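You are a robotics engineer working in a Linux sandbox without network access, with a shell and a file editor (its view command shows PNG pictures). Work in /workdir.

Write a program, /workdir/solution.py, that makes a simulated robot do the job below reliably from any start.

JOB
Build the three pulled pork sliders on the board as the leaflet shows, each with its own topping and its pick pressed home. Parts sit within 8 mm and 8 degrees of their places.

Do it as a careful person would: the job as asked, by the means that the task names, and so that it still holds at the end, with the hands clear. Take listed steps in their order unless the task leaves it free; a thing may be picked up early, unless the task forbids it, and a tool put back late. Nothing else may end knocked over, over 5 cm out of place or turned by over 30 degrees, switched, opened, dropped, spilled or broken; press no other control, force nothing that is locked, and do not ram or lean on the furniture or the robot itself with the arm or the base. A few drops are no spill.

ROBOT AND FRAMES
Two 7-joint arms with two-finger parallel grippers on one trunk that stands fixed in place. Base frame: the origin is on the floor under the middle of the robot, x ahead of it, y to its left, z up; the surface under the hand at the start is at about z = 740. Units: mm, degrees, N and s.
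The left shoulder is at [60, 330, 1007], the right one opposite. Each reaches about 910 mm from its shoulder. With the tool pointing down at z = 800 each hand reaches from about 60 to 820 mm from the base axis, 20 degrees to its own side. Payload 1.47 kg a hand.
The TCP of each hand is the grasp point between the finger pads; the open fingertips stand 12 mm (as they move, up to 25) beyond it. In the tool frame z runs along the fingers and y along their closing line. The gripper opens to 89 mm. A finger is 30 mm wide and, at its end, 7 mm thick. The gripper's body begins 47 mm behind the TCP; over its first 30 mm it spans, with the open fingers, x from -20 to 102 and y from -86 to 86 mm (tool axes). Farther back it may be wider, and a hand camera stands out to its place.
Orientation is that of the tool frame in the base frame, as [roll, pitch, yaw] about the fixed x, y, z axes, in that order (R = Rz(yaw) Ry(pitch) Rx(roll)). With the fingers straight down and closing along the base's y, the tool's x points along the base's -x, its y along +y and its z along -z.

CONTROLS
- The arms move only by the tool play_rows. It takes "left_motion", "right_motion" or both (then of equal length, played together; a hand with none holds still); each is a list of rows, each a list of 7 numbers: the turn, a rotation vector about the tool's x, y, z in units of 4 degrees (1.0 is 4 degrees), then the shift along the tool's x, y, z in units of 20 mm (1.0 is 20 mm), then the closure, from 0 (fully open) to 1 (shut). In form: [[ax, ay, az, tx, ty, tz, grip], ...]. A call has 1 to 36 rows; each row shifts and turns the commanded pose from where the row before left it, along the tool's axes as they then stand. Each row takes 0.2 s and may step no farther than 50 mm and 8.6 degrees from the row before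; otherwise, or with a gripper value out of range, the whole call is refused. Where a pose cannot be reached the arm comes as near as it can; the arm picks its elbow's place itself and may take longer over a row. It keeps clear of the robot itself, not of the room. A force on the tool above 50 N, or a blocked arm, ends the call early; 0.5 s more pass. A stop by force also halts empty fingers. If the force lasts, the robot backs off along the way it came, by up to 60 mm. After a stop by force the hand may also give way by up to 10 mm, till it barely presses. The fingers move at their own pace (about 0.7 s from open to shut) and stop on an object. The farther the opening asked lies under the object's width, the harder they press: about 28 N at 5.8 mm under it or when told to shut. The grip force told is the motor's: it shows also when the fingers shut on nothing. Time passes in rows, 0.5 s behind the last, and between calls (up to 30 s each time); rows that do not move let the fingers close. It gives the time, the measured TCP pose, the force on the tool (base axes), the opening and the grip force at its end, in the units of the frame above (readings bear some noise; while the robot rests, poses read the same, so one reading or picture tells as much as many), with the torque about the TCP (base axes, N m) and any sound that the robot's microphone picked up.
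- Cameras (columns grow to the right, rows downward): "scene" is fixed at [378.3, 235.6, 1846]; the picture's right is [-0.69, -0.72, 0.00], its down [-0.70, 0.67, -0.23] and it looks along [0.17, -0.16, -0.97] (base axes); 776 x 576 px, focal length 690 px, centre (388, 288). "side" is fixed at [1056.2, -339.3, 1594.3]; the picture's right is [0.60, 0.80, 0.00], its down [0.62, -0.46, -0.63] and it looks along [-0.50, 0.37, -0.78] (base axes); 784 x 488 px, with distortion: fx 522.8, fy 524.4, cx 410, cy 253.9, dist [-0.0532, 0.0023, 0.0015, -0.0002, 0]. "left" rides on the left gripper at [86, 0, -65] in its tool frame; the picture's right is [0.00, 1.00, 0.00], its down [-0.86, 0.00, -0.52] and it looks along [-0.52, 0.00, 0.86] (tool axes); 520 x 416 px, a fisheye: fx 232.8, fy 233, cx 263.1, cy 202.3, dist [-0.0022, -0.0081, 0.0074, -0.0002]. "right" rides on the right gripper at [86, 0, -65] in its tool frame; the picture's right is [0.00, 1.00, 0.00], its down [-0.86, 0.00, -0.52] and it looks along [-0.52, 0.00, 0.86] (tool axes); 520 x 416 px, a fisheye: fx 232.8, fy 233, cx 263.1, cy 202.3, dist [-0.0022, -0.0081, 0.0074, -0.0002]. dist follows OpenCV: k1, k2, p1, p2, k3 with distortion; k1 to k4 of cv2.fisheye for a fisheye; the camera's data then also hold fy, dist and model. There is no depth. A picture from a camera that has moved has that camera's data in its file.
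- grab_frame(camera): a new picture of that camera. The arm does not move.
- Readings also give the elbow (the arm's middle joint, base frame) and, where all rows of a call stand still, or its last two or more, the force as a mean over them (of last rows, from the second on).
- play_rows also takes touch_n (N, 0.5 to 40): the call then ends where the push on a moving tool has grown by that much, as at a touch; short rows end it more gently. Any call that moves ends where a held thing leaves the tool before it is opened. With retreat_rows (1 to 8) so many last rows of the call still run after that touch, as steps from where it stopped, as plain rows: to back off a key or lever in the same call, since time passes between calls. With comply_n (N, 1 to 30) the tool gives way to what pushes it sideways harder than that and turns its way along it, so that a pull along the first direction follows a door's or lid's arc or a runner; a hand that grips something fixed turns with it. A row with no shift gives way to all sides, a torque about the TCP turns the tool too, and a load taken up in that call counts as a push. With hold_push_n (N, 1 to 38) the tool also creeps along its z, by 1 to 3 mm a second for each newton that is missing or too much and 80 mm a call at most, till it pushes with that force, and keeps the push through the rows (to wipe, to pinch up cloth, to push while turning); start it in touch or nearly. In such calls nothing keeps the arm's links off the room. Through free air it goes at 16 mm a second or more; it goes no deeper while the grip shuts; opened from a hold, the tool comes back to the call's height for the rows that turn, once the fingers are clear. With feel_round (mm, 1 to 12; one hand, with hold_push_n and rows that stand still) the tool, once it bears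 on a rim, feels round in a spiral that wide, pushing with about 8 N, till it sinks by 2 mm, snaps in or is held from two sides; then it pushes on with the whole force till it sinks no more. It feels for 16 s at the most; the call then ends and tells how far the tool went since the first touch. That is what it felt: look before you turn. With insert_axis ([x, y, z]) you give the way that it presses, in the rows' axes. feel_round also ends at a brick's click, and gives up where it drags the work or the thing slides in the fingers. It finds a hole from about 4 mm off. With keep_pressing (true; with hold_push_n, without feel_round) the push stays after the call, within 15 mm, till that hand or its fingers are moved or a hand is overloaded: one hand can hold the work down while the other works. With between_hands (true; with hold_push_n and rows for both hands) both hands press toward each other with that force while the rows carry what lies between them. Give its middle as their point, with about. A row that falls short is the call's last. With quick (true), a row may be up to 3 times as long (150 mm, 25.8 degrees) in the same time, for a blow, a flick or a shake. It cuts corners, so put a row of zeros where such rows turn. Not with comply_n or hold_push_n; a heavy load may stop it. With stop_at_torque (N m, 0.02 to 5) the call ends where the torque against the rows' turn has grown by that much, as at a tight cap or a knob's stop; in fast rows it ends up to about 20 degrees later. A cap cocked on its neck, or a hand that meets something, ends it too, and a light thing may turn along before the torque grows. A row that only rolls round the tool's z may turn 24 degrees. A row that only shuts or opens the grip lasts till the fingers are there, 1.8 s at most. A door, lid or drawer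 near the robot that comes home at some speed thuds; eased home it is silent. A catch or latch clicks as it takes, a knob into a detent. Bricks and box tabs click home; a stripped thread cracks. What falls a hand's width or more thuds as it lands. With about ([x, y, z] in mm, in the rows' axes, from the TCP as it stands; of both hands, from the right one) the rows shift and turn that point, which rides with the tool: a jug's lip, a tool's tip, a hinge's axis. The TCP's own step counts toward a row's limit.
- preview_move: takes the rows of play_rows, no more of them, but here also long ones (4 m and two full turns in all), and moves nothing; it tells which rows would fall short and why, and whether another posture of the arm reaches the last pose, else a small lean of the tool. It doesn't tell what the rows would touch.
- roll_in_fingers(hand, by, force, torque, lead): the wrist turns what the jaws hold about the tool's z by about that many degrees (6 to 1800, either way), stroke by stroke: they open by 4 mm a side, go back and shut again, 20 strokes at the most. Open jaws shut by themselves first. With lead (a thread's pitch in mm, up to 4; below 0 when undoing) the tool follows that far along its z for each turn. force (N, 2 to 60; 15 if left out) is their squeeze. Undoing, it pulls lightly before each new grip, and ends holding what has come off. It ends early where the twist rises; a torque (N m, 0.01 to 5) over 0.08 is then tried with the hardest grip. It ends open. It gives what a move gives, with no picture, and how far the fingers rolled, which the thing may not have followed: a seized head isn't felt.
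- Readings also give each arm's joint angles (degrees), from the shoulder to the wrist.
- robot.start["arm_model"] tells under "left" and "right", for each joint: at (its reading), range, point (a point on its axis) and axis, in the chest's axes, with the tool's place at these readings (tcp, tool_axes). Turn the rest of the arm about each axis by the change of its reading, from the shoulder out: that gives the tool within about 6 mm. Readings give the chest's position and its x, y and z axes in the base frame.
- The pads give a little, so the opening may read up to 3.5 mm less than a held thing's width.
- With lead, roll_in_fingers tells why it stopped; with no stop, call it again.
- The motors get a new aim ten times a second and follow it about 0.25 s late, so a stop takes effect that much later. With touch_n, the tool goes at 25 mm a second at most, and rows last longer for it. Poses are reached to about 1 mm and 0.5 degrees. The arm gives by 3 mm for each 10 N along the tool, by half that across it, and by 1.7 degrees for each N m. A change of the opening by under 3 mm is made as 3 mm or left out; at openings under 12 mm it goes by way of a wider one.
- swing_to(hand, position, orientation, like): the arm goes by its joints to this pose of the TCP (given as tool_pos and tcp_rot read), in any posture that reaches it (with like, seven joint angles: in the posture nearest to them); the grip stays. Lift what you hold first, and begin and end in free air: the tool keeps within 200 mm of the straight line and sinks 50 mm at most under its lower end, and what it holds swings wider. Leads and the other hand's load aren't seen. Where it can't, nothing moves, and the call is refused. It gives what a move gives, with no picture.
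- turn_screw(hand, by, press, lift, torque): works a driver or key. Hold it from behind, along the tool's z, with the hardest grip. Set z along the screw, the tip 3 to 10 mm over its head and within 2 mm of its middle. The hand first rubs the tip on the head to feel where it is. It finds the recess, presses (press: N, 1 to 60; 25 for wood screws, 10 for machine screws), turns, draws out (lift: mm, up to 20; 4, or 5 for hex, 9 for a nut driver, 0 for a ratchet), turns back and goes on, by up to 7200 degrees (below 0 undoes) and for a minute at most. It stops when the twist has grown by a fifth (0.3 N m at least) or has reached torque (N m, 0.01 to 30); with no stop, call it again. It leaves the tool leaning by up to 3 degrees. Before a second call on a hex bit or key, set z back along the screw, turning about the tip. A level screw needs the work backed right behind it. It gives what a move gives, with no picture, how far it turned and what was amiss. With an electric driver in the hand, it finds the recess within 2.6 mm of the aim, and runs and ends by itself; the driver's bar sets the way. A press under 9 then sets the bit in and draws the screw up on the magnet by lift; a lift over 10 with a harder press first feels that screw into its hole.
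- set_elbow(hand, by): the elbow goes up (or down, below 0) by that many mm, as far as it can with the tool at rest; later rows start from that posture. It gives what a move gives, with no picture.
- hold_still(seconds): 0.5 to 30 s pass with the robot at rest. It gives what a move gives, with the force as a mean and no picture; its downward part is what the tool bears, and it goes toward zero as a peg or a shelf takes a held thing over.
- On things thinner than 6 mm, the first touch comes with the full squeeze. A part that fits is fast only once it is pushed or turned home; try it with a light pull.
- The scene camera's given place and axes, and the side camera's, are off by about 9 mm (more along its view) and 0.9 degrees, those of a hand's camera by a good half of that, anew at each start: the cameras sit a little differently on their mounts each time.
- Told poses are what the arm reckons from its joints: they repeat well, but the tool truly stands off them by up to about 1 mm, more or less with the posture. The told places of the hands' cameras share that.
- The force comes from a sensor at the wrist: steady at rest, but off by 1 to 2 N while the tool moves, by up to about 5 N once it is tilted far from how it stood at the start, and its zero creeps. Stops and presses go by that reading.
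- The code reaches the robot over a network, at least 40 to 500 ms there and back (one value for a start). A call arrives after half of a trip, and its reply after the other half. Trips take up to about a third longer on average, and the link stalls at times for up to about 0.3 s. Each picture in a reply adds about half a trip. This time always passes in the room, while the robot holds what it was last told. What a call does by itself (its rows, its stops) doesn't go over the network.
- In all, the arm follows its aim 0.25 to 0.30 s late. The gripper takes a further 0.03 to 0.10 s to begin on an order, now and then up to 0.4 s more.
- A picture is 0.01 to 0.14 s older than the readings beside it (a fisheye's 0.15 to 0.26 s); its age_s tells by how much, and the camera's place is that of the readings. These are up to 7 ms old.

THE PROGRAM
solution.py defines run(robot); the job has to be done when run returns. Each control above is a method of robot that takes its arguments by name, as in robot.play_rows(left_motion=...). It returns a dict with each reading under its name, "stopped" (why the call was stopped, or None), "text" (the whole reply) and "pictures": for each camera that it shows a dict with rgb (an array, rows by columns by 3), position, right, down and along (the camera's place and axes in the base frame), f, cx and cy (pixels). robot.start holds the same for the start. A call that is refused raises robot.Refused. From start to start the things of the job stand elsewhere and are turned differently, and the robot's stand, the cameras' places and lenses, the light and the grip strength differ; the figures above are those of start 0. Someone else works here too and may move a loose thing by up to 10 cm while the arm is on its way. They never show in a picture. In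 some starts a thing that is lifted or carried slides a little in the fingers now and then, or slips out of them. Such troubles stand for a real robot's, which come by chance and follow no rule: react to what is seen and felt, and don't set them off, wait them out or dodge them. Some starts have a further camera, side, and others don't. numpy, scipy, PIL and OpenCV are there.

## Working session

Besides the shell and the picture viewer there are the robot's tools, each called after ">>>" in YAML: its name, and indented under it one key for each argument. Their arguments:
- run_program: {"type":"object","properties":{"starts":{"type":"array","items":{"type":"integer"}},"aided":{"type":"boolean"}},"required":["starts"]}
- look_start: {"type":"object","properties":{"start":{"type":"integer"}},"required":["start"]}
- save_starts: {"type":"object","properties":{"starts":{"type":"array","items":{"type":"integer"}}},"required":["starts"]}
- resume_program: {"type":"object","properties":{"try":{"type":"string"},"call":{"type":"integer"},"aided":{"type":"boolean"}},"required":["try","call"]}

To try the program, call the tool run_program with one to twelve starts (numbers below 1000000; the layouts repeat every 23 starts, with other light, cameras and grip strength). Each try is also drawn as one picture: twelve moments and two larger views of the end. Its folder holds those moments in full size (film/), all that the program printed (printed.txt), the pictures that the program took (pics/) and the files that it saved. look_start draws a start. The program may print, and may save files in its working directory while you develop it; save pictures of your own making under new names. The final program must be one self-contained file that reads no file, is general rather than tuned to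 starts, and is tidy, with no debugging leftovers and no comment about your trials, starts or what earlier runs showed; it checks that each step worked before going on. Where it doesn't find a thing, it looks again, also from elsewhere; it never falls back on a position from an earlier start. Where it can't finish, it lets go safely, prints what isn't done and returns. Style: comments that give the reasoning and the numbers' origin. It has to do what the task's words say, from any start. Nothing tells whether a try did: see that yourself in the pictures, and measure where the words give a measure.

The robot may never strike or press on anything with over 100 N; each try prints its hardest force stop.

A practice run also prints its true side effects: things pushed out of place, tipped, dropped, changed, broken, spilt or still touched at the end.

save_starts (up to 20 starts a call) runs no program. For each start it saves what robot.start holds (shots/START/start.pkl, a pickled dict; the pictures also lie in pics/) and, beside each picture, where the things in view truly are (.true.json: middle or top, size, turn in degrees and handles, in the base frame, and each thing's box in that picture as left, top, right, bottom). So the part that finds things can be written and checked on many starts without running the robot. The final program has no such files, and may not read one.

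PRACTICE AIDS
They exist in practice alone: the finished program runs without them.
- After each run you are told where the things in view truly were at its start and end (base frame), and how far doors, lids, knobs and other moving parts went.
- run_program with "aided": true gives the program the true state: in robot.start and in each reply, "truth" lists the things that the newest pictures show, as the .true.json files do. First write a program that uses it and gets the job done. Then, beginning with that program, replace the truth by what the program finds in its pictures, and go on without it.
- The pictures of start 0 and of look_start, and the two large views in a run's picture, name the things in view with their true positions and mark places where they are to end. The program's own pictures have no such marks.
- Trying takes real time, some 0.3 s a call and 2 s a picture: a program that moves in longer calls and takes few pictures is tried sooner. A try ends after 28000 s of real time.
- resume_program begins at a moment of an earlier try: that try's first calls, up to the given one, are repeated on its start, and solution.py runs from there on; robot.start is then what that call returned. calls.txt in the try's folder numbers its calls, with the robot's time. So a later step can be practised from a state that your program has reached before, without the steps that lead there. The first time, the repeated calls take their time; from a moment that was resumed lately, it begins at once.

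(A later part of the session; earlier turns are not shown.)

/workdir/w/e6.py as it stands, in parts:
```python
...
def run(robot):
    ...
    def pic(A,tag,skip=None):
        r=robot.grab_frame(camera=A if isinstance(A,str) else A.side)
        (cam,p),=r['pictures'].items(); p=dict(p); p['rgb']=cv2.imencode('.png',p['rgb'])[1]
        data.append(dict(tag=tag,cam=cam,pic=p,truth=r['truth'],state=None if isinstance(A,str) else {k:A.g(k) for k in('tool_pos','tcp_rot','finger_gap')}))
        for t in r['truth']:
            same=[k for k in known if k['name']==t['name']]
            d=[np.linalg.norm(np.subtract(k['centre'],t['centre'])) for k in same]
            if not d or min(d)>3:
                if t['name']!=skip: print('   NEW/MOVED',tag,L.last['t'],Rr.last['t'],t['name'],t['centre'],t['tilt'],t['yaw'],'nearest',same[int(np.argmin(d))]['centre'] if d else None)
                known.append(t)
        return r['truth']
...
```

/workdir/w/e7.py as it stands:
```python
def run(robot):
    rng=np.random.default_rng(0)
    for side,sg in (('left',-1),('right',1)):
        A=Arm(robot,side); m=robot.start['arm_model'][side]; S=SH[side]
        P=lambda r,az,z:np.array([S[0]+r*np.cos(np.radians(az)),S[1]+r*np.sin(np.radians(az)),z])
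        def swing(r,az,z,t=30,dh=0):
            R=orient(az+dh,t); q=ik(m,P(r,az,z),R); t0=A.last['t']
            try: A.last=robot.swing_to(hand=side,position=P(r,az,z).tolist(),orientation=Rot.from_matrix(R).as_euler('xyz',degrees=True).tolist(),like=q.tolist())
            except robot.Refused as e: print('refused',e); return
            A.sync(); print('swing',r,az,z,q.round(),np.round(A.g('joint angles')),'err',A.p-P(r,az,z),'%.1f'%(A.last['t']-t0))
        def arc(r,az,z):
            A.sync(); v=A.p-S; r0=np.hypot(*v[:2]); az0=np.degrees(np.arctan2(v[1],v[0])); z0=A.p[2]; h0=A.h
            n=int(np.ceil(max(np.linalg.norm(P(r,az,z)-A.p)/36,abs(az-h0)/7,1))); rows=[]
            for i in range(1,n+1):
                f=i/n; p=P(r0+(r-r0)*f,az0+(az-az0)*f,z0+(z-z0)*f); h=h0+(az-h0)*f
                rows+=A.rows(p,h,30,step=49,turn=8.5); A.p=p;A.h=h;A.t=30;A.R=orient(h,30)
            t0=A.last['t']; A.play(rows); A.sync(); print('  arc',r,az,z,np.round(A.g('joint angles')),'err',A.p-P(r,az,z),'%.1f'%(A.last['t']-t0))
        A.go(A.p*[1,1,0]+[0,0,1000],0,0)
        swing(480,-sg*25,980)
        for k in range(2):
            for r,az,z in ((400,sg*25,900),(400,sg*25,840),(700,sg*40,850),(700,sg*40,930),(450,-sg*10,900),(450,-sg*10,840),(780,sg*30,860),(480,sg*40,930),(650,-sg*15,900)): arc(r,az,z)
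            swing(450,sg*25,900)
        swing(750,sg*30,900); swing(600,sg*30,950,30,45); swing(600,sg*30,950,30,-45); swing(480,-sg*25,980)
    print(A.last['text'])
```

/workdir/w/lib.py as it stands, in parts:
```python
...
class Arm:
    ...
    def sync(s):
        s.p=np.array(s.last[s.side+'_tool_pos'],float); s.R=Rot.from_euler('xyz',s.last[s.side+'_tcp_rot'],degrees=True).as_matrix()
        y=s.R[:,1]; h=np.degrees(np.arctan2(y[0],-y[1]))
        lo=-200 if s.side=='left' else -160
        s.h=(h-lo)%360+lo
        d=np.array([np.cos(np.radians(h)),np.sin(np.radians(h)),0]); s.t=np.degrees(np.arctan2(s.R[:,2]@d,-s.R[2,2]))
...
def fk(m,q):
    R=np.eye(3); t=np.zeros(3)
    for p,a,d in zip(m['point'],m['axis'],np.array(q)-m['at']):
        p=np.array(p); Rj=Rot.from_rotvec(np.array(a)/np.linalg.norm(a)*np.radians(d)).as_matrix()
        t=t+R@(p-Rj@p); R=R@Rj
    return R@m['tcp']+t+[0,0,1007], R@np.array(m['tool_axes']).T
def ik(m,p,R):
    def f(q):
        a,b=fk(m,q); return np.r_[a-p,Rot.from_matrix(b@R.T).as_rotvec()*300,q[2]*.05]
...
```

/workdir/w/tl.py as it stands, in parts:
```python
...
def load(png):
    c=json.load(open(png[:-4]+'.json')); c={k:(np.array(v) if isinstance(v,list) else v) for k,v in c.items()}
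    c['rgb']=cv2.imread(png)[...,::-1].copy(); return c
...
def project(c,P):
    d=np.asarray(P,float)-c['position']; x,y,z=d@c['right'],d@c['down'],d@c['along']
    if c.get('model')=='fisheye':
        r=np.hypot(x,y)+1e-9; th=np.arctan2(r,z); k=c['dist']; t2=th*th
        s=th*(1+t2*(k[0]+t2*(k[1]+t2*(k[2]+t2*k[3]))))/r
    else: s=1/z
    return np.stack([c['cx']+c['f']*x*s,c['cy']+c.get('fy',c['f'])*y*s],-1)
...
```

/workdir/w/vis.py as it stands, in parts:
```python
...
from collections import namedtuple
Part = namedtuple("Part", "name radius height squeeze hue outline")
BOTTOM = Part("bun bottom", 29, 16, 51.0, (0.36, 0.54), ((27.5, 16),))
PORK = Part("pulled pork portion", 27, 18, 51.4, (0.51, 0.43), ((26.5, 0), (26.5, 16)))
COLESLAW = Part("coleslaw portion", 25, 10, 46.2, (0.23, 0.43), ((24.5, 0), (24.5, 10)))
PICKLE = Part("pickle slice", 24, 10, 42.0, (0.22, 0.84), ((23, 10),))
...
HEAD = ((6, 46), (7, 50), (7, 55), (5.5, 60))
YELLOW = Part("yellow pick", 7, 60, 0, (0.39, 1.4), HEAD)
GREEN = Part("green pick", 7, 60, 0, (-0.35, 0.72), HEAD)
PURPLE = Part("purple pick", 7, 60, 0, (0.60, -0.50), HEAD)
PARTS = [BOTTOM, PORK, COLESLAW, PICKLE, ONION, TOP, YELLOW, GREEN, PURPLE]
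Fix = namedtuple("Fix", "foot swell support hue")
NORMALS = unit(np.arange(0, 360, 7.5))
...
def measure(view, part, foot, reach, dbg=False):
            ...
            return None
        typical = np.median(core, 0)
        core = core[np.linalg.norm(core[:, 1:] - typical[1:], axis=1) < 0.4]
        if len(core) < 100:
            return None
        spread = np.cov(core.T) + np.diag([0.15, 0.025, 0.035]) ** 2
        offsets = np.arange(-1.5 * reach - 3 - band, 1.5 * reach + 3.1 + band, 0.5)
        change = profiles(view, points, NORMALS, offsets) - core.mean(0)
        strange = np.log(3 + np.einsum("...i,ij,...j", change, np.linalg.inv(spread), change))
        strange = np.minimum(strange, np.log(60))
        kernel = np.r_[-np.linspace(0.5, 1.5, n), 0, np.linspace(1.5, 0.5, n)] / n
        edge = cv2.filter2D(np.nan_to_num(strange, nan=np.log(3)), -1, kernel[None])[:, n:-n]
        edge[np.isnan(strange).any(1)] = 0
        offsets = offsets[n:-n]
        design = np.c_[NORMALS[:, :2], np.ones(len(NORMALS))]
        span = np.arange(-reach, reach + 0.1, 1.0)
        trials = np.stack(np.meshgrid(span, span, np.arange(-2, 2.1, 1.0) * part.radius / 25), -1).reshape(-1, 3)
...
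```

```bash
cd /workdir; cat > w/sol.py <<'EOF'
"""Builds three pulled pork sliders on the board, layer by layer as the leaflet shows."""

from collections import namedtuple

import cv2
import numpy as np
from scipy.optimize import least_squares
from scipy.spatial.transform import Rotation

UP = np.array([0.0, 0.0, 1.0])
TABLE_Z, TRAY_Z, BOARD_Z = 740.0, 744.0, 758.0
WORK_AREA = (280, 880, -640, 700)
BOARD_HALF = np.array([145.0, 58.0])
RING_RADIUS, RING_PITCH = 33.3, 88.0
WOOD = (0.44, 0.56)

Part = namedtuple("Part", "name radius height squeeze hue outline")
BOTTOM = Part("bun bottom", 29, 16, 51.0, (0.37, 0.55), ((27.3, 16),))
PORK = Part("pulled pork", 27, 18, 51.4, (0.51, 0.42), ((26.7, 0), (26.7, 16)))
COLESLAW = Part("coleslaw", 25, 10, 46.2, (0.23, 0.43), ((24.5, 0), (24.5, 10)))
PICKLE = Part("pickle", 24, 10, 42.0, (0.21, 0.86), ((22, 10),))
ONION = Part("onion", 25, 10, 47.0, (0.36, 0.08), ((24.1, 10),))
TOP = Part("bun top", 29, 27, 51.0, (0.58, 0.86), ((28.3, 2), (28.3, 8), (26, 15), (19, 22), (8, 26.5)))
HEAD = ((5, 46), (6.1, 49), (6.1, 56), (4.5, 60))
YELLOW = Part("yellow pick", 7, 60, 0, (0.39, 1.42), HEAD)
GREEN = Part("green pick", 7, 60, 0, (-0.36, 0.73), HEAD)
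PURPLE = Part("purple pick", 7, 60, 0, (0.60, -0.48), HEAD)
LAYERS = [(BOTTOM,) * 3, (PORK,) * 3, (COLESLAW, PICKLE, ONION), (TOP,) * 3]
PICKS = (YELLOW, GREEN, PURPLE)
PARTS = (BOTTOM, PORK, COLESLAW, PICKLE, ONION, TOP) + PICKS
PICK_REST_Z = 747.0
PICK_DEPTH = 21.0

TILT = 30.0
TRAVEL_Z = 915.0
CAMERA_IN_TOOL = np.array([86.0, 0.0, -65.0])
FULL_GAP = 89.0


class Trouble(Exception):
    """A step went wrong in a way that a fresh attempt may mend."""


def unit(degrees):
    angle = np.radians(degrees)
    return np.stack([np.cos(angle), np.sin(angle), np.zeros_like(angle)], -1)


def apart(a, b):
    return np.linalg.norm(np.asarray(a)[..., :2] - np.asarray(b)[..., :2], axis=-1)


def at_height(point, z):
    return np.array([point[0], point[1], z])


# ---------------------------------------------------------------- seeing

class View:
    def __init__(self, picture, mount=np.zeros(6)):
        self.picture = picture
        self.set_mount(mount)
        rgb = cv2.GaussianBlur(picture["rgb"].astype(np.float32), (0, 0), 0.6)
        red, green, blue = np.log(rgb + 6).transpose(2, 0, 1)
        colour = np.dstack([(red + green + blue) / 3, red - green, green - blue])
        lit = colour[::4, ::4][rgb[::4, ::4].mean(2) > 24]
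        warmth = lit[:, 1] + lit[:, 2]
        table = np.median(lit[warmth <= np.percentile(warmth, 12)], 0)
        for _ in range(4):
            table = np.median(lit[np.linalg.norm(lit[:, 1:] - table[1:], axis=1) < 0.08], 0)
        self.colour = colour - table

    def set_mount(self, mount):
        told = np.array([self.picture[key] for key in ("right", "down", "along")], float)
        self.position = np.array(self.picture["position"], float) + mount[:3] @ told
        self.axes = Rotation.from_rotvec(mount[3:], degrees=True).as_matrix() @ told

    def project(self, points):
        lens = self.picture
        x, y, z = np.moveaxis((points - self.position) @ self.axes.T, -1, 0)
        if lens.get("model") == "fisheye":
            off_axis = np.hypot(x, y) + 1e-9
            angle = np.arctan2(off_axis, z)
            scale = angle * np.polyval([*lens["dist"][3::-1], 1], angle ** 2) / off_axis
        else:
            scale = 1 / np.maximum(z, 1e-3)
        return np.stack([lens["cx"] + lens["f"] * x * scale,
                         lens["cy"] + lens.get("fy", lens["f"]) * y * scale], -1)

    def sample(self, points):
        pixels = self.project(points).astype(np.float32)
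        colour = cv2.remap(self.colour, pixels.reshape(-1, pixels.shape[-2], 2), None,
                           cv2.INTER_LINEAR, borderValue=(np.nan,) * 3)
        return colour.reshape(*pixels.shape[:-1], 3)

    def across(self, points, normals, offsets):
        lines = points[:, None] + offsets[:, None] * normals[:, None]
        side = np.cross(normals, UP)[:, None]
        return np.mean([self.sample(lines + k * side) for k in (-1.2, -0.4, 0.4, 1.2)], 0)

    def onto(self, points, z):
        ray = points - self.position
        return self.position + ray * ((z - self.position[2]) / ray[..., 2])[..., None]


def likeness(colour, hue, spread=(0.08, 0.13)):
    return np.nan_to_num(np.exp(-0.5 * (((colour[..., -2:] - hue) / spread) ** 2).sum(-1)))


def grid(area, z, step):
    x, y = np.meshgrid(np.arange(area[0], area[1], step), np.arange(area[2], area[3], step), indexing="ij")
    return np.dstack([x, y, np.full(x.shape, z)])


def square(centre, half):
    return (centre[0] - half, centre[0] + half + 0.01, centre[1] - half, centre[1] + half + 0.01)


def peak(score, offsets):
    score = np.nan_to_num(score, nan=-9)
    i = score[:, 1:-1].argmax(1) + 1
    before, top, after = (score[np.arange(len(i)), i + k] for k in (-1, 0, 1))
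    real = (top >= np.maximum(before, after)) & (np.minimum(before, after) > -9)
    shift = 0.5 * (before - after) / np.minimum(before - 2 * top + after, -1e-9)
    return offsets[i] + np.clip(shift, -1, 1) * (offsets[1] - offsets[0]), np.where(real, top, 0)


def ring_centres(board):
    return at_height(board, BOARD_Z) + np.outer([-1, 0, 1], unit(board[2])) * RING_PITCH


def spot_board(view):
    points = grid(WORK_AREA, BOARD_Z, 5)
    wood = likeness(view.sample(points), WOOD, (0.12, 0.2)).astype(np.float32)
    offsets = grid(square((0, 0), 170), 0, 5)
    best, board = 0.35, None
    for yaw in range(0, 180, 4):
        beyond = (np.abs(offsets @ unit(np.array([yaw, yaw + 90])).T) - BOARD_HALF).max(-1)
        inner, outer = beyond < 0, (beyond > 0) & (beyond < 20)
        kernel = (inner / inner.sum() - outer / outer.sum()).astype(np.float32)
        score = cv2.filter2D(wood, -1, kernel, borderType=cv2.BORDER_CONSTANT)
        if score.max() > best:
            best = score.max()
            board = np.array([*points[np.unravel_index(score.argmax(), score.shape)][:2], yaw], float)
    return board


def fit_board(view, board):
    for reach in (16, 6, 3):
        points, normals = [], []
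        for turn, (out, length) in zip(range(0, 360, 90), [BOARD_HALF, BOARD_HALF[::-1]] * 2):
            normal, along = unit(board[2] + turn), unit(board[2] + turn + 90)
            edge = at_height(board, BOARD_Z) + out * normal
            if (view.position - edge) @ normal > 0:
                edge[2] = TABLE_Z
            points += [edge + s * along for s in np.linspace(16 - length, length - 16, 24)]
            normals += [normal] * 24
        points, normals = np.array(points), np.array(normals)
        offsets = np.arange(-reach - 3, reach + 3.1, 0.5)
        colour = view.across(points, normals, offsets)
        warmth = colour[..., 1] + colour[..., 2]
        at, drop = peak(warmth[:, 3:-9] - warmth[:, 9:-3], offsets[6:-6])
        index = np.rint((at - offsets[0]) / 0.5).astype(int)
        inside, outside = (colour[np.arange(len(at)), index + k] for k in (-6, 6))
        keep = (drop > 0.3) & (likeness(outside, (0, 0), (0.15, 0.2)) > 0.4) & (likeness(inside, WOOD, (0.15, 0.2)) > 0.4)
        lever = np.radians(np.cross(points - at_height(board, 0), normals)[:, 2])
        design = np.c_[normals[:, :2], lever, np.ones(len(at))]
        fit = least_squares(lambda d: np.r_[(design @ d - at)[keep], d * [0.02, 0.02, 0.02, 1]],
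                            np.zeros(4), loss="cauchy", f_scale=reach / 6)
        board = board + fit.x[:3]
    per_side = (keep & (np.abs(design @ fit.x - at) < 1.2)).reshape(2, 2, 24).sum((0, 2))
    return board if per_side.min() >= 12 else None


def calibrate(views, boards):
    normals = np.tile(unit(np.arange(0, 360, 7.5)), (3, 1))
    ring = np.repeat(np.arange(3), len(normals) // 3)
    offsets = np.arange(-6, 6.1, 0.5)
    sightings = []
    for view, board in zip(views, boards):
        points = ring_centres(board)[ring] + RING_RADIUS * normals
        light = view.across(points, normals, offsets)[..., 0]
        at, depth = peak((light[:, :-8] + light[:, 8:]) / 2 - light[:, 4:-4], offsets[4:-4])
        rays = (points + at[:, None] * normals - view.position) @ view.axes.T
        sightings.append((view, rays[depth > 0.05], ring[depth > 0.05]))

    def misses(unknown):
        out = []
        for view, rays, which in sightings:
            view.set_mount(unknown[:6])
            points = view.onto(view.position + rays @ view.axes, BOARD_Z)
            out.append(apart(points, ring_centres(unknown[6:])[which]) - RING_RADIUS)
        return np.concatenate(out)

    prior = np.array([0.4, 0.4, 0.4, 4, 4, 4])
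    fit = least_squares(lambda u: np.r_[misses(u), u[:6] * prior], [0] * 6 + list(boards[-1]), loss="soft_l1")
    miss = np.abs(misses(fit.x))
    if len(miss) < 60 * len(views) or np.percentile(miss, 90) > 1.5:
        raise Trouble("the board's rings do not agree between the pictures")
    return fit.x[:6], fit.x[6:]


Fix = namedtuple("Fix", "foot swell support")
SPOKES = unit(np.arange(0, 360, 7.5))


def outline(view, part, foot):
    z = foot[2] + part.outline[-1][1]
    circles = np.array([view.onto(foot + height * UP + radius * SPOKES, z) for radius, height in part.outline])
    return circles[(circles * SPOKES).sum(-1).argmax(0), np.arange(len(SPOKES))]


def eye_level(part):
    widest = max(radius for radius, _ in part.outline)
    return max(height for radius, height in part.outline if radius == widest)


def measure(view, part, foot, reach):
    foot = np.array(foot, float)
    band = int(min(6, round(part.radius / 2)))
    kernel = np.r_[-np.linspace(0.5, 1.5, band), 0, np.linspace(1.5, 0.5, band)] / band
    design = np.c_[SPOKES[:, :2], np.ones(len(SPOKES))]
    for reach, core_size in ((reach, 0.55), (2, 0.8)):
        points = outline(view, part, foot)
        middle = points.mean(0)
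        core = view.sample(middle + np.linspace(0.25, core_size, 10)[:, None, None] * (points - middle)).reshape(-1, 3)
        core = core[likeness(core, part.hue, (0.3, 0.45)) > 0.5]
        if len(core) < 200:
            return None
        spread = np.cov(core.T) + np.diag([0.15, 0.025, 0.035]) ** 2
        limit = np.ceil(1.5 * reach) + 3 + band / 2
        offsets = np.arange(-limit, limit + 0.1, 0.5)
        change = view.across(points, SPOKES, offsets) - core.mean(0)
        strange = np.log(3 + np.minimum(np.einsum("...i,ij,...j", change, np.linalg.inv(spread), change), 60))
        edge = cv2.filter2D(np.nan_to_num(strange), -1, kernel[None])[:, band:-band]
        edge[np.isnan(strange).any(1)] = 0
        offsets = offsets[band:-band]
        span = np.arange(-reach, reach + 0.1)
        trials = np.stack(np.meshgrid(span, span, np.arange(-2, 2.1) * part.radius / 25), -1).reshape(-1, 3)
        index = np.rint((trials @ design.T - offsets[0]) / 0.5).astype(int)
        best = trials[np.minimum(edge, 1.2)[np.arange(len(SPOKES)), index].sum(1).argmax()]
        at, strength = peak(np.where(np.abs(offsets - (design @ best)[:, None]) <= 2.6, edge, np.nan), offsets)
        keep = strength > 0.25
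        fit = least_squares(lambda d: np.r_[(design @ d - at)[keep], 0.2 * (d - best)], best, loss="cauchy", f_scale=0.7)
        foot[:2] += (view.onto(middle + [*fit.x[:2], 0], foot[2] + eye_level(part))
                     - view.onto(middle, foot[2] + eye_level(part)))[:2]
    support = (keep & (np.abs(design @ fit.x - at) < 1.5)).mean()
    if support < 0.35 or name_colour(np.median(core, 0)) is not part:
        return None
    return Fix(foot, fit.x[2], support)


def hue_spread(part):
    return 0.05 + 0.05 * np.abs(part.hue) * [1, 2] * (2 if part in PICKS else 1)


def name_colour(colour):
    scores = [likeness(colour, part.hue, hue_spread(part)) for part in PARTS]
    return PARTS[int(np.argmax(scores))] if max(scores) > 0.1 else None


def spot(view, part, area, base):
    step = 2 if part.radius > 10 else 1.5
    radius = max(r for r, _ in part.outline)
    points = grid(area, base + eye_level(part), step)
    colour = np.nan_to_num(view.sample(points))
    size = int(radius * 1.1 / step) | 1
    score = likeness(cv2.blur(colour, (size, size)), part.hue, hue_spread(part))
    if score.max() < 0.3:
        return []
    colour = cv2.GaussianBlur(colour, (0, 0), 0.8) * np.float32([0.5, 2, 1.5])
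    rim = 0
    for spoke in SPOKES[::3]:
        inner, outer = (np.roll(colour, -np.rint(spoke[:2] * r / step).astype(int), (0, 1)) for r in (radius - 3, radius + 3))
        rim = rim + np.minimum(np.linalg.norm(inner - outer, axis=2) / 0.25, 1) / len(SPOKES[::3])
    score = (np.sqrt(score) * rim ** 2).astype(np.float32)
    tops = (score > 0.35) & (score == cv2.dilate(score, np.ones((size | 7, size | 7), np.uint8)))
    found = []
    for point in points[tops][np.argsort(-score[tops])][:8]:
        fix = measure(view, part, at_height(point, base), max(3, part.radius // 5))
        if fix and fix.support > 0.5 and all(apart(fix.foot, other) > part.radius for other in found):
            found.append(fix.foot)
    return found


def triangulate(part, sightings):
    rays = [(view.position, view.onto(foot + eye_level(part) * UP, view.position[2] - 1) - view.position)
            for view, foot in sightings]
    design = np.vstack([np.c_[np.eye(2), ray[:2]] for _, ray in rays])
    target = np.concatenate([origin[:2] + ray[:2] * origin[2] for origin, ray in rays])
    point = np.linalg.lstsq(design, target, rcond=None)[0]
    return point - eye_level(part) * UP, np.abs(design @ point - target).max()


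def find_hole(view, foot):
    points = grid(square(foot, 12), foot[2] + TOP.height, 0.25)
    light = np.nan_to_num(view.sample(points)[..., 0])
    dark = cv2.GaussianBlur(light, (0, 0), 16) - cv2.GaussianBlur(light, (0, 0), 4)
    darkest = points[np.unravel_index(dark.argmax(), dark.shape)]
    if dark.max() < 0.12 or apart(darkest, foot) > 7:
        return None
    weight = np.maximum(dark - dark.max() / 2, 0) * (apart(points, darkest) < 4)
    return np.average(points.reshape(-1, 3), 0, weight.ravel())


# ---------------------------------------------------------------- moving

def tool_axes(heading, tilt=TILT):
    ahead, lean = unit(heading), np.radians(tilt)
    x = np.cos(lean) * ahead + np.sin(lean) * UP
    z = np.sin(lean) * ahead - np.cos(lean) * UP
    return np.column_stack([x, np.cross(z, x), z])


def fingertip(gap):
    return np.interp(gap, [0, 18, 49, 58, 71, 89], [25, 25.5, 23.3, 21.9, 18.7, 12.7])


def underside(gap):
    tip = fingertip(gap)
    finger = [(0, tip), (7, tip), (13, tip - 18), (22, -18), (42, -40)]
    points = [(x, side * (gap / 2 + out), z) for x in (-15, 0, 15) for side in (-1, 1) for out, z in finger]
    points += [(-20, y, -47) for y in np.linspace(-86, 86, 15)]
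    points += [(-58, y, z) for y in (-22, -7, 7, 22) for z in (-80, -95, -110, -130)]
    return np.array(points)


class Hand:
    def __init__(self, robot, side):
        self.robot, self.side = robot, side
        self.outward = 1 if side == "left" else -1
        self.shoulder = np.array([60.0, 330.0 * self.outward, 0.0])
        self.mount = None
        self.asked_gap = FULL_GAP
        self.parked = False
        self.read(robot.start)

    def read(self, reply):
        self.position = np.array(reply[self.side + "_tool_pos"], float)
        self.axes = Rotation.from_euler("xyz", reply[self.side + "_tcp_rot"], degrees=True).as_matrix()
        self.heading = np.degrees(np.arctan2(self.axes[0, 1], -self.axes[1, 1]))
        self.tilt = np.degrees(np.arctan2(self.axes[:, 2] @ unit(self.heading), -self.axes[2, 2]))
        self.joints = np.array(reply[self.side + "_joint angles"], float)
        self.force = np.array(reply[self.side + "_wrist_force"], float)
        self.gap = reply[self.side + "_finger_gap"]
        self.grip_force = reply[self.side + "_finger_force"]
        self.stopped = reply["stopped"]
        self.heard = str(reply.get("heard") or "")

    def azimuth(self, point):
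        return np.degrees(np.arctan2(*(point - self.shoulder)[1::-1]))

    def holds(self):
        return self.grip_force > 0.5 and self.gap > 5

    def play(self, steps, **options):
        rows = [[*map(float, step), 1 - self.asked_gap / FULL_GAP] for step in steps]
        self.parked = False
        for first in range(0, len(rows), 36):
            self.read(self.robot.play_rows(**{self.side + "_motion": rows[first:first + 36]}, **options))
            if self.stopped:
                break

    def route(self, target, heading, tilt=TILT, step=40):
        start, end = ([apart(p, self.shoulder), self.azimuth(p), p[2], h, t]
                      for p, h, t in ((self.position, self.heading, self.tilt), (target, heading, tilt)))
        change = np.subtract(end, start)
        length = np.linalg.norm([change[0], np.radians(change[1]) * max(start[0], end[0]), change[2]])
        count = int(np.ceil(max(length / step, np.hypot(*change[3:]) / 7.5, 1)))
        return [(self.shoulder + reach * unit(azimuth) + z * UP, tool_axes(h, t))
                for reach, azimuth, z, h, t in np.linspace(start, end, count + 1)[1:]]

    def follow(self, poses, **options):
        steps, (position, axes) = [], (self.position, self.axes)
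        for next_position, next_axes in poses:
            count = int(np.linalg.norm(next_position - position) // 45) + 1
            shift = axes.T @ (next_position - position) / count
            steps += [[0, 0, 0, *shift / 20]] * (count - 1)
            steps.append([*Rotation.from_matrix(axes.T @ next_axes).as_rotvec(degrees=True) / 4, *shift / 20])
            position, axes = next_position, next_axes
        self.play(steps + [[0] * 6], **options)
        turn = Rotation.from_matrix(axes.T @ self.axes).magnitude()
        return not self.stopped and np.linalg.norm(self.position - position) < 3 and turn < np.radians(3)

    def move(self, target, heading=None, tilt=None, step=40, **options):
        heading = self.heading if heading is None else heading
        tilt = self.tilt if tilt is None else tilt
        return self.follow(self.route(target, heading, tilt, step), **options)

    def rise(self, z):
        for _ in range(3):
            if self.position[2] > z - 3 or self.move(at_height(self.position, z)):
                return
        if self.position[2] < z - 15:
            raise Trouble("the %s hand cannot rise" % self.side)

    def posture(self, position, axes):
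        model = self.robot.start["arm_model"][self.side]
        chest = np.array(self.robot.start["chest position"])

        def miss(joints):
            turn, shift = np.eye(3), chest
            for point, axis, angle in zip(np.array(model["point"]), np.array(model["axis"]), joints - model["at"]):
                joint = Rotation.from_rotvec(axis * angle, degrees=True).as_matrix()
                turn, shift = turn @ joint, shift + turn @ (point - joint @ point)
            twist = Rotation.from_matrix(turn @ np.transpose(model["tool_axes"]) @ axes.T).as_rotvec()
            return np.r_[turn @ model["tcp"] + shift - position, 300 * twist, 0.05 * joints[2]]

        return least_squares(miss, [0, 30, 0, 100, 0, 20, 0], bounds=np.transpose(model["range"])).x

    def swing(self, position, heading, tilt=TILT):
        axes = tool_axes(heading, tilt)
        self.parked = False
        try:
            self.read(self.robot.swing_to(
                hand=self.side, position=position.tolist(), like=self.posture(position, axes).tolist(),
                orientation=Rotation.from_matrix(axes).as_euler("xyz", degrees=True).tolist()))
        except self.robot.Refused:
            return False
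        return np.linalg.norm(self.position - position) < 3

    def travel(self, target, heading, tilt=TILT):
        self.rise(TRAVEL_Z)
        twisted = np.abs(self.joints[[2, 4]]).max() > 70
        if not twisted and self.move(target, heading, tilt):
            return
        self.rise(980)
        if not (self.swing(at_height(target, max(target[2], 980)), heading, tilt) and self.move(target)):
            raise Trouble("the %s hand does not get to %s" % (self.side, target.round()))

    def park(self):
        if not self.parked:
            heading = 25 * self.outward
            self.travel(self.shoulder + 480 * unit(heading) + 980 * UP, heading)
            self.parked = True

    def set_gap(self, gap):
        self.asked_gap = gap
        for _ in range(3):
            self.play([[0] * 6])
            if not self.stopped:
                break

    def look(self):
        picture = self.robot.grab_frame(camera=self.side)["pictures"][self.side]
        return View(picture, np.zeros(6) if self.mount is None else self.mount)

    def look_down(self, point, z=TRAVEL_Z, short=0):
        heading = self.azimuth(point)
        target = point - tool_axes(heading) @ CAMERA_IN_TOOL - short * unit(heading)
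        self.travel(at_height(target, z), heading)
        return self.look()


# ---------------------------------------------------------------- the job

class Job:
    def __init__(self, robot):
        self.robot = robot
        self.hands = [Hand(robot, "left"), Hand(robot, "right")]
        self.board = None
        self.stacks = [[], [], []]
        self.loose = []

    def site(self, index):
        level = BOARD_Z + sum(part.height for part in self.stacks[index] if part not in PICKS)
        return at_height(ring_centres(self.board)[index], level)

    def take_hand(self, *points):
        def strain(hand):
            reach = apart(np.array(points), hand.shoulder)
            return max(reach.max() - 770, 380 - reach.min(), 0), reach[0]
        hand = min(self.hands, key=strain)
        self.clear_for(hand)
        return hand

    def clear_for(self, hand):
        for other in self.hands:
            if other is not hand:
                other.park()

    def surveys(self):
        self.clear_for(None)
        yield View(self.robot.grab_frame(camera="scene")["pictures"]["scene"])
        for x, y in ((540, 0), (560, -260), (560, 300), (700, 0), (660, -450), (660, 500), (420, 80), (480, -520), (480, 560)):
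            point = np.array([x, y, TABLE_Z])
            yield self.take_hand(point).look_down(point, 990)

    # -- board

    def track_board(self, view):
        board = fit_board(view, self.board)
        if board is None:
            board = spot_board(view)
            board = None if board is None else fit_board(view, board)
        if board is None:
            raise Trouble("the board is not seen")
        board[2] = self.board[2] + (board[2] - self.board[2] + 90) % 180 - 90
        self.board = board
        return board

    def find_board(self):
        for view in self.surveys():
            board = spot_board(view)
            if board is None:
                continue
            self.board = board - [0, 0, 180]
            if not self.loose:
                self.note(view, PARTS, WORK_AREA)
            try:
                for hand in self.hands[::-1]:
                    self.calibrate_hand(hand)
                return
            except Trouble as trouble:
                print("looking again:", trouble)
        raise Trouble("the board was not found")

    def calibrate_hand(self, hand):
        self.clear_for(hand)
        hand.mount = None
        views, boards = [], []
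        self.track_board(hand.look_down(at_height(self.board, BOARD_Z), 960, 20))
        for ring, turn, tilt, distance in ((0, 0, TILT, 200), (2, 0, TILT, 200), (1, 0, 50, 230), (1, -40, TILT, 250), (1, 40, TILT, 250)):
            point = ring_centres(self.board)[ring]
            heading = hand.azimuth(point) + turn
            camera = point - distance * tool_axes(heading, tilt - TILT)[:, 2] - 20 * unit(heading)
            target = camera - tool_axes(heading, tilt) @ CAMERA_IN_TOOL
            if hand.swing(target, heading, tilt) if turn else hand.move(target, heading, tilt):
                views.append(hand.look())
                boards.append(self.track_board(views[-1]))
        if len(views) < 3:
            raise Trouble("too few views of the board")
        hand.mount, self.board = calibrate(views, boards)
        hand.rise(980)
        hand.swing(at_height(hand.position, 980), hand.azimuth(hand.position))

    # -- loose parts

    def note(self, view, parts, area):
        for part in parts:
            base = PICK_REST_Z if part in PICKS else TRAY_Z
            for foot in spot(view, part, area, base):
                seen_at = foot + eye_level(part) * UP
                built = [self.site(i) for i in range(3) if part in self.stacks[i]]
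                if any(apart(view.onto(seen_at, z), site) < 25 for site in built for z in (BOARD_Z + 16, site[2], site[2] + 35)):
                    continue
                self.forget(part, foot)
                self.loose.append((part, foot))

    def forget(self, part, foot):
        self.loose = [(kind, other) for kind, other in self.loose if kind is not part or apart(other, foot) > 40]

    def candidates(self, part, near):
        def listed():
            while True:
                feet = [foot for kind, foot in self.loose if kind is part]
                if not feet:
                    return
                foot = min(feet, key=lambda foot: apart(foot, near))
                self.forget(part, foot)
                yield foot
        yield from listed()
        for view in self.surveys():
            self.note(view, [part], WORK_AREA)
            yield from listed()

    def obstacles(self, but=None):
        things = [(*foot[:2], part.radius, foot[2] + part.height) for part, foot in self.loose]
        for index, stack in enumerate(self.stacks):
            site = self.site(index)
            if stack and (but is None or apart(site, but) > 30):
                things.append((*site[:2], BOTTOM.radius, site[2]))
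                if stack[-1] in PICKS:
                    things.append((*site[:2], 9, site[2] + stack[-1].height - PICK_DEPTH))
        return np.array(things).reshape(-1, 4)

    def grasp_pose(self, part, foot, heading):
        corner = foot + (39 if part in PICKS else 1.5) * UP - (4 if part in PICKS else 3) * unit(heading)
        return corner - tool_axes(heading) @ [-15, 0, fingertip(max(part.squeeze, 14))]

    def opening(self, part):
        return 2 * part.radius + (20 if part in PICKS else 14)

    def choose_heading(self, hand, part, foot, avoid=()):
        things = self.obstacles(foot)

        def merit(turn):
            heading = hand.azimuth(foot) + turn
            points = self.grasp_pose(part, foot, heading) + underside(self.opening(part)) @ tool_axes(heading).T
            room = np.maximum(apart(points[:, None], things) - things[:, 2], points[:, None, 2] - things[:, 3])
            tried = any(abs(heading - other) < 20 for other in avoid)
            return room.min(initial=6) - abs(turn) / 30 - 8 * tried
        return hand.azimuth(foot) + max(range(-75, 76, 15), key=merit)

    def fetch(self, part, site, blocked):
        for guess in self.candidates(part, site):
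            hand = self.take_hand(guess, site)
            hand.asked_gap = self.opening(part)
            for _ in range(3):
                above = hand.look_down(guess, short=20)
                self.note(above, PARTS, square(guess, 170))
                feet = [foot for kind, foot in self.loose if kind is part and apart(foot, guess) < 150]
                if not feet:
                    break
                foot = min(feet, key=lambda foot: apart(foot, guess))
                self.forget(part, foot)
                moved, guess = apart(foot, guess) > 30, foot
                if moved:
                    continue
                heading = self.choose_heading(hand, part, foot, blocked)
                hover = self.grasp_pose(part, foot, heading) + (32 if part in PICKS else part.height + 20) * UP
                hand.travel(at_height(hover, TRAVEL_Z), heading)
                if not hand.move(hover):
                    raise Trouble("cannot reach over the " + part.name)
                close = hand.look()
                fix = measure(close, part, foot, max(3, part.radius // 4))
                if fix is None:
                    continue
                point, miss = triangulate(part, [(above, foot), (close, fix.foot)])
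                print("  found", part.name, point.round(1), "miss %.1f swell %.1f support %.2f" % (miss, fix.swell, fix.support))
                if miss > 2.5 or abs(point[2] - foot[2]) > 8:
                    continue
                self.grasp(hand, part, fix.foot, heading, blocked)
                return hand, hand.axes.T @ (fix.foot - hand.position)
        raise Trouble("no %s is found" % part.name)

    def grasp(self, hand, part, foot, heading, blocked):
        if not hand.move(self.grasp_pose(part, foot, heading), heading, TILT, step=4, touch_n=4):
            blocked.append(heading)
            self.loose.append((part, foot))
            raise Trouble("the fingers met something beside the " + part.name)
        hand.set_gap(part.squeeze)
        if not hand.holds():
            self.loose.append((part, foot))
            raise Trouble("the fingers missed the " + part.name)

    def carry(self, hand, part, held, foot, heading):
        things = self.obstacles()
        shape = np.vstack([underside(hand.gap), held + part.radius * SPOKES[::4] @ hand.axes])
        target = foot - tool_axes(heading) @ held
        height = max(hand.position[2] + 25, target[2], 783 - (hand.axes @ held)[2])
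        poses = [(hand.position, hand.axes)] + hand.route(at_height(target, hand.position[2]), heading, step=25)
        heights = []
        for position, axes in poses:
            points = at_height(position, 0) + shape @ axes.T
            near = apart(points[:, None], things) < things[:, 2] + 25
            height = (things[:, 3] + 10 - points[:, None, 2])[near].max(initial=height)
            heights.append(height)
        heights = heights[1:] + heights[-1:]
        if not hand.follow([(at_height(position, z), axes) for (position, axes), z in zip(poses, heights)]) or not hand.holds():
            raise Trouble("the %s did not get to its place" % part.name)

    def place(self, hand, part, held, index):
        heading = self.choose_heading(hand, part, self.site(index))
        self.carry(hand, part, held, self.site(index) + 12 * UP - 62 * unit(heading), heading)
        view = hand.look()
        self.track_board(view)
        fix = measure(view, part, hand.position + hand.axes @ held, 8)
        if fix is not None:
            print("  held", (hand.axes.T @ (fix.foot - hand.position) - held).round(1), "swell %.1f support %.2f" % fix[1:], hand.gap, hand.grip_force)
            held = hand.axes.T @ (fix.foot - hand.position)
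        target = self.site(index) + 1.5 * UP - hand.axes @ held
        if not hand.move(at_height(target, hand.position[2]), step=25) or not hand.move(target + 8 * UP, step=15):
            raise Trouble("the %s did not get to its place" % part.name)
        hand.move(target, step=2, touch_n=4)
        hand.set_gap(self.opening(part) - 2)

    def seat(self, part, index, blocked):
        hand, held = self.fetch(part, self.site(index), blocked)
        self.place(hand, part, held, index)
        view = hand.look_down(self.site(index), short=10)
        self.track_board(view)
        fix = measure(view, part, self.site(index), 10)
        if fix is None:
            raise Trouble("the %s is not on its place" % part.name)
        print("  placed", part.name, (fix.foot - self.site(index)).round(1), "swell %.1f support %.2f" % fix[1:])
        if apart(fix.foot, self.site(index)) > 4:
            raise Trouble("the %s sits askew" % part.name)

    def pin(self, part, index, blocked):
        hand, held = self.fetch(part, self.site(index), blocked)
        hand.move(hand.position + 26 * UP, step=6)
        heading = self.choose_heading(hand, part, self.site(index) - PICK_DEPTH * UP)
        self.carry(hand, part, held, self.site(index) + 12 * UP - 35 * unit(heading), heading)
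        view = hand.look()
        self.track_board(view)
        fix = measure(view, TOP, self.site(index) - TOP.height * UP, 8)
        hole = fix and find_hole(view, fix.foot)
        if hole is None:
            raise Trouble("the bun's hole is not seen")
        held[1] = 0
        for ahead, aside in ((0, 0), (3, 0), (-3, 0), (0, 3), (0, -3)):
            target = hole + ahead * unit(heading) + aside * unit(heading + 90) - hand.axes @ held
            hand.move(at_height(target, hand.position[2]), step=20)
            hand.move(target + 4 * UP, step=10)
            hand.move(target - 8 * UP, step=1, touch_n=2.5)
            print("  poke", hole.round(1), ahead, aside, (target - hand.position).round(1), hand.force)
            if target[2] - hand.position[2] > 6:
                break
            hand.move(hand.position + 6 * UP)
        else:
            raise Trouble("the %s does not find the hole" % part.name)
        hand.move(target - (PICK_DEPTH - 3) * UP, step=2, touch_n=4)
        rest = hand.force[2]
        for _ in range(14):
            hand.play([[0, 0, 0, *hand.axes.T @ -UP / 20]] + [[0] * 6] * 2)
            if hand.heard or hand.force[2] - rest > 14:
                break
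        print("  pressed", hand.heard, hand.force, rest, (target - hand.position).round(1))
        home = bool(hand.heard)
        hand.set_gap(self.opening(part))
        view = hand.look_down(self.site(index), short=10)
        fix = measure(view, part, hole - PICK_DEPTH * UP, 4)
        if not home or fix is None:
            raise Trouble("the %s is not home" % part.name)

    def attempt(self, part, index):
        blocked = []
        for _ in range(4):
            try:
                (self.pin if part in PICKS else self.seat)(part, index, blocked)
                self.stacks[index].append(part)
                return
            except Trouble as trouble:
                print("trying again:", trouble)
                for hand in self.hands:
                    if not hand.parked:
                        hand.set_gap(self.opening(part))
                        hand.rise(TRAVEL_Z)
        raise Trouble("the %s of slider %d could not be placed" % (part.name, index + 1))

    def build(self):
        for hand in self.hands:
            heading = 25 * hand.outward
            hand.swing(hand.shoulder + 480 * unit(heading) + 1000 * UP, heading)
        self.find_board()
        for layer in LAYERS + [PICKS]:
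            for index, part in enumerate(layer):
                self.attempt(part, index)


def run(robot):
    job = Job(robot)
    try:
        job.build()
    except Trouble as trouble:
        print("Not done:", trouble)
    job.clear_for(None)
EOF
cat > w/harness.py <<'EOF'


# ---- development harness
import pickle as _pickle, builtins as _b, traceback as _tb
_run = run
class _Spy:
    def __init__(s, r):
        s.r = r; s.start = r.start; s.Refused = r.Refused; s.data = []; s.last = r.start; s.n = 0; s.known = [dict(t) for t in r.start.get('truth', [])]
    def __getattr__(s, name):
        def call(**k):
            s.n += 1
            try: rep = getattr(s.r, name)(**k)
            except s.Refused as e: print('   !! refused', name, str(e)[:200]); raise
            if name == 'grab_frame':
                (cam, p), = rep['pictures'].items(); p = dict(p); p['rgb'] = cv2.imencode('.png', p['rgb'])[1]
                import sys; f = sys._getframe(1); tag = []
                while f and len(tag) < 4: tag.append(f.f_code.co_name); f = f.f_back
                h = [h for h in _job[0].hands if h.side == cam]
                s.data.append(dict(tag=tag, n=s.n, cam=cam, pic=p, truth=rep.get('truth', []), mount=h[0].mount if h else None, board=_job[0].board, stacks=[[q.name for q in st] for st in _job[0].stacks],
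                                   state=dict(position=h[0].position, axes=h[0].axes, gap=h[0].gap, force=h[0].grip_force) if h else None))
                for t in rep.get('truth', []):
                    same = [k for k in s.known if k['name'] == t['name']]
                    d = [np.linalg.norm(np.subtract(k['centre'], t['centre'])) for k in same]
                    if not d or min(d) > 2.5:
                        inhand = h and h[0].holds() and np.linalg.norm(t['centre'] - h[0].position) < 60
                        if d: print('   ~', 'held' if inhand else 'AT', t['name'], t['centre'], 'tilt', t['tilt'], 'pic', len(s.data) - 1)
                        if not inhand: s.known.append(t)
            elif name != 'preview_move':
                s.last = rep
                for l in rep['text'].split('\n'):
                    if (':' not in l[:22] or l.startswith('heard')) and 'allow' not in l: print('   >>', l[:150])
            return rep
        return call
_job = []; _spy = []
_init = Job.__init__
def _init2(self, robot): _job.append(self); _init(self, robot)
Job.__init__ = _init2
def print(*a): _b.print('%3d %5.0f' % (_spy[0].n, _spy[0].last.get('t', 0)), *a)
def run(robot):
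    np.set_printoptions(precision=1, suppress=True, linewidth=200)
    _spy.append(_Spy(robot))
    try: _run(_spy[0])
    finally:
        _pickle.dump(_spy[0].data, open('data.pkl', 'wb'))
        print('mounts', [None if h.mount is None else [round(float(x), 2) for x in h.mount] for h in _job[0].hands])
        for i in range(30): _b.print('.')
EOF
cat > w/t3.py <<'EOF'
import sys; sys.path.insert(0,'/workdir/w')
from tl import load,things,dataset,sheet
from sol import *
import time,json
np.set_printoptions(precision=0,suppress=True,linewidth=200)
for s in range(23):
    v=View(load(f'/workdir/shots/{s}/pics/000_scene.png')); T=json.load(open(f'/workdir/shots/{s}/pics/000_scene.true.json'))['things']; t0=time.time(); msg=[]
    for p in PARTS:
        F=spot(v,p,WORK_AREA,747 if p in PICKS else 744); tr=[t['centre'] for t in T if t['name'].startswith(p.name)]
        miss=[t for t in tr if not any(apart(f,t)<40 for f in F)]; false=[f for f in F if not any(apart(f,t)<40 for t in tr)]
        if miss: msg.append(f'MISS {p.name} {len(miss)}')
        if false: msg.append(f'false {p.name} {false}')
    print(s,'%.1fs'%(time.time()-t0),*msg)
EOF
python3 w/t3.py
```

```text
0 2.1s
1 1.9s
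2 1.8s
3 1.9s
4 1.9s
5 1.8s
6 1.8s MISS pulled pork 1 false coleslaw [array([ 488., -428.,  744.])]
7 1.8s MISS pickle 1
8 1.9s
9 1.9s
10 2.1s
11 2.0s
12 2.0s
13 2.0s MISS bun bottom 1 MISS onion 1
14 1.9s MISS pickle 1
15 1.9s
16 1.8s
17 1.8s
18 1.8s
19 1.9s MISS bun bottom 1
20 2.0s
21 2.0s
22 1.8s MISS bun bottom 3
```

```bash
cd /workdir; cat > mk.sh <<'EOF'
#!/bin/bash
cat w/sol.py w/harness.py > solution.py
EOF
chmod +x mk.sh; ./mk.sh
```

```text
(no output)
```

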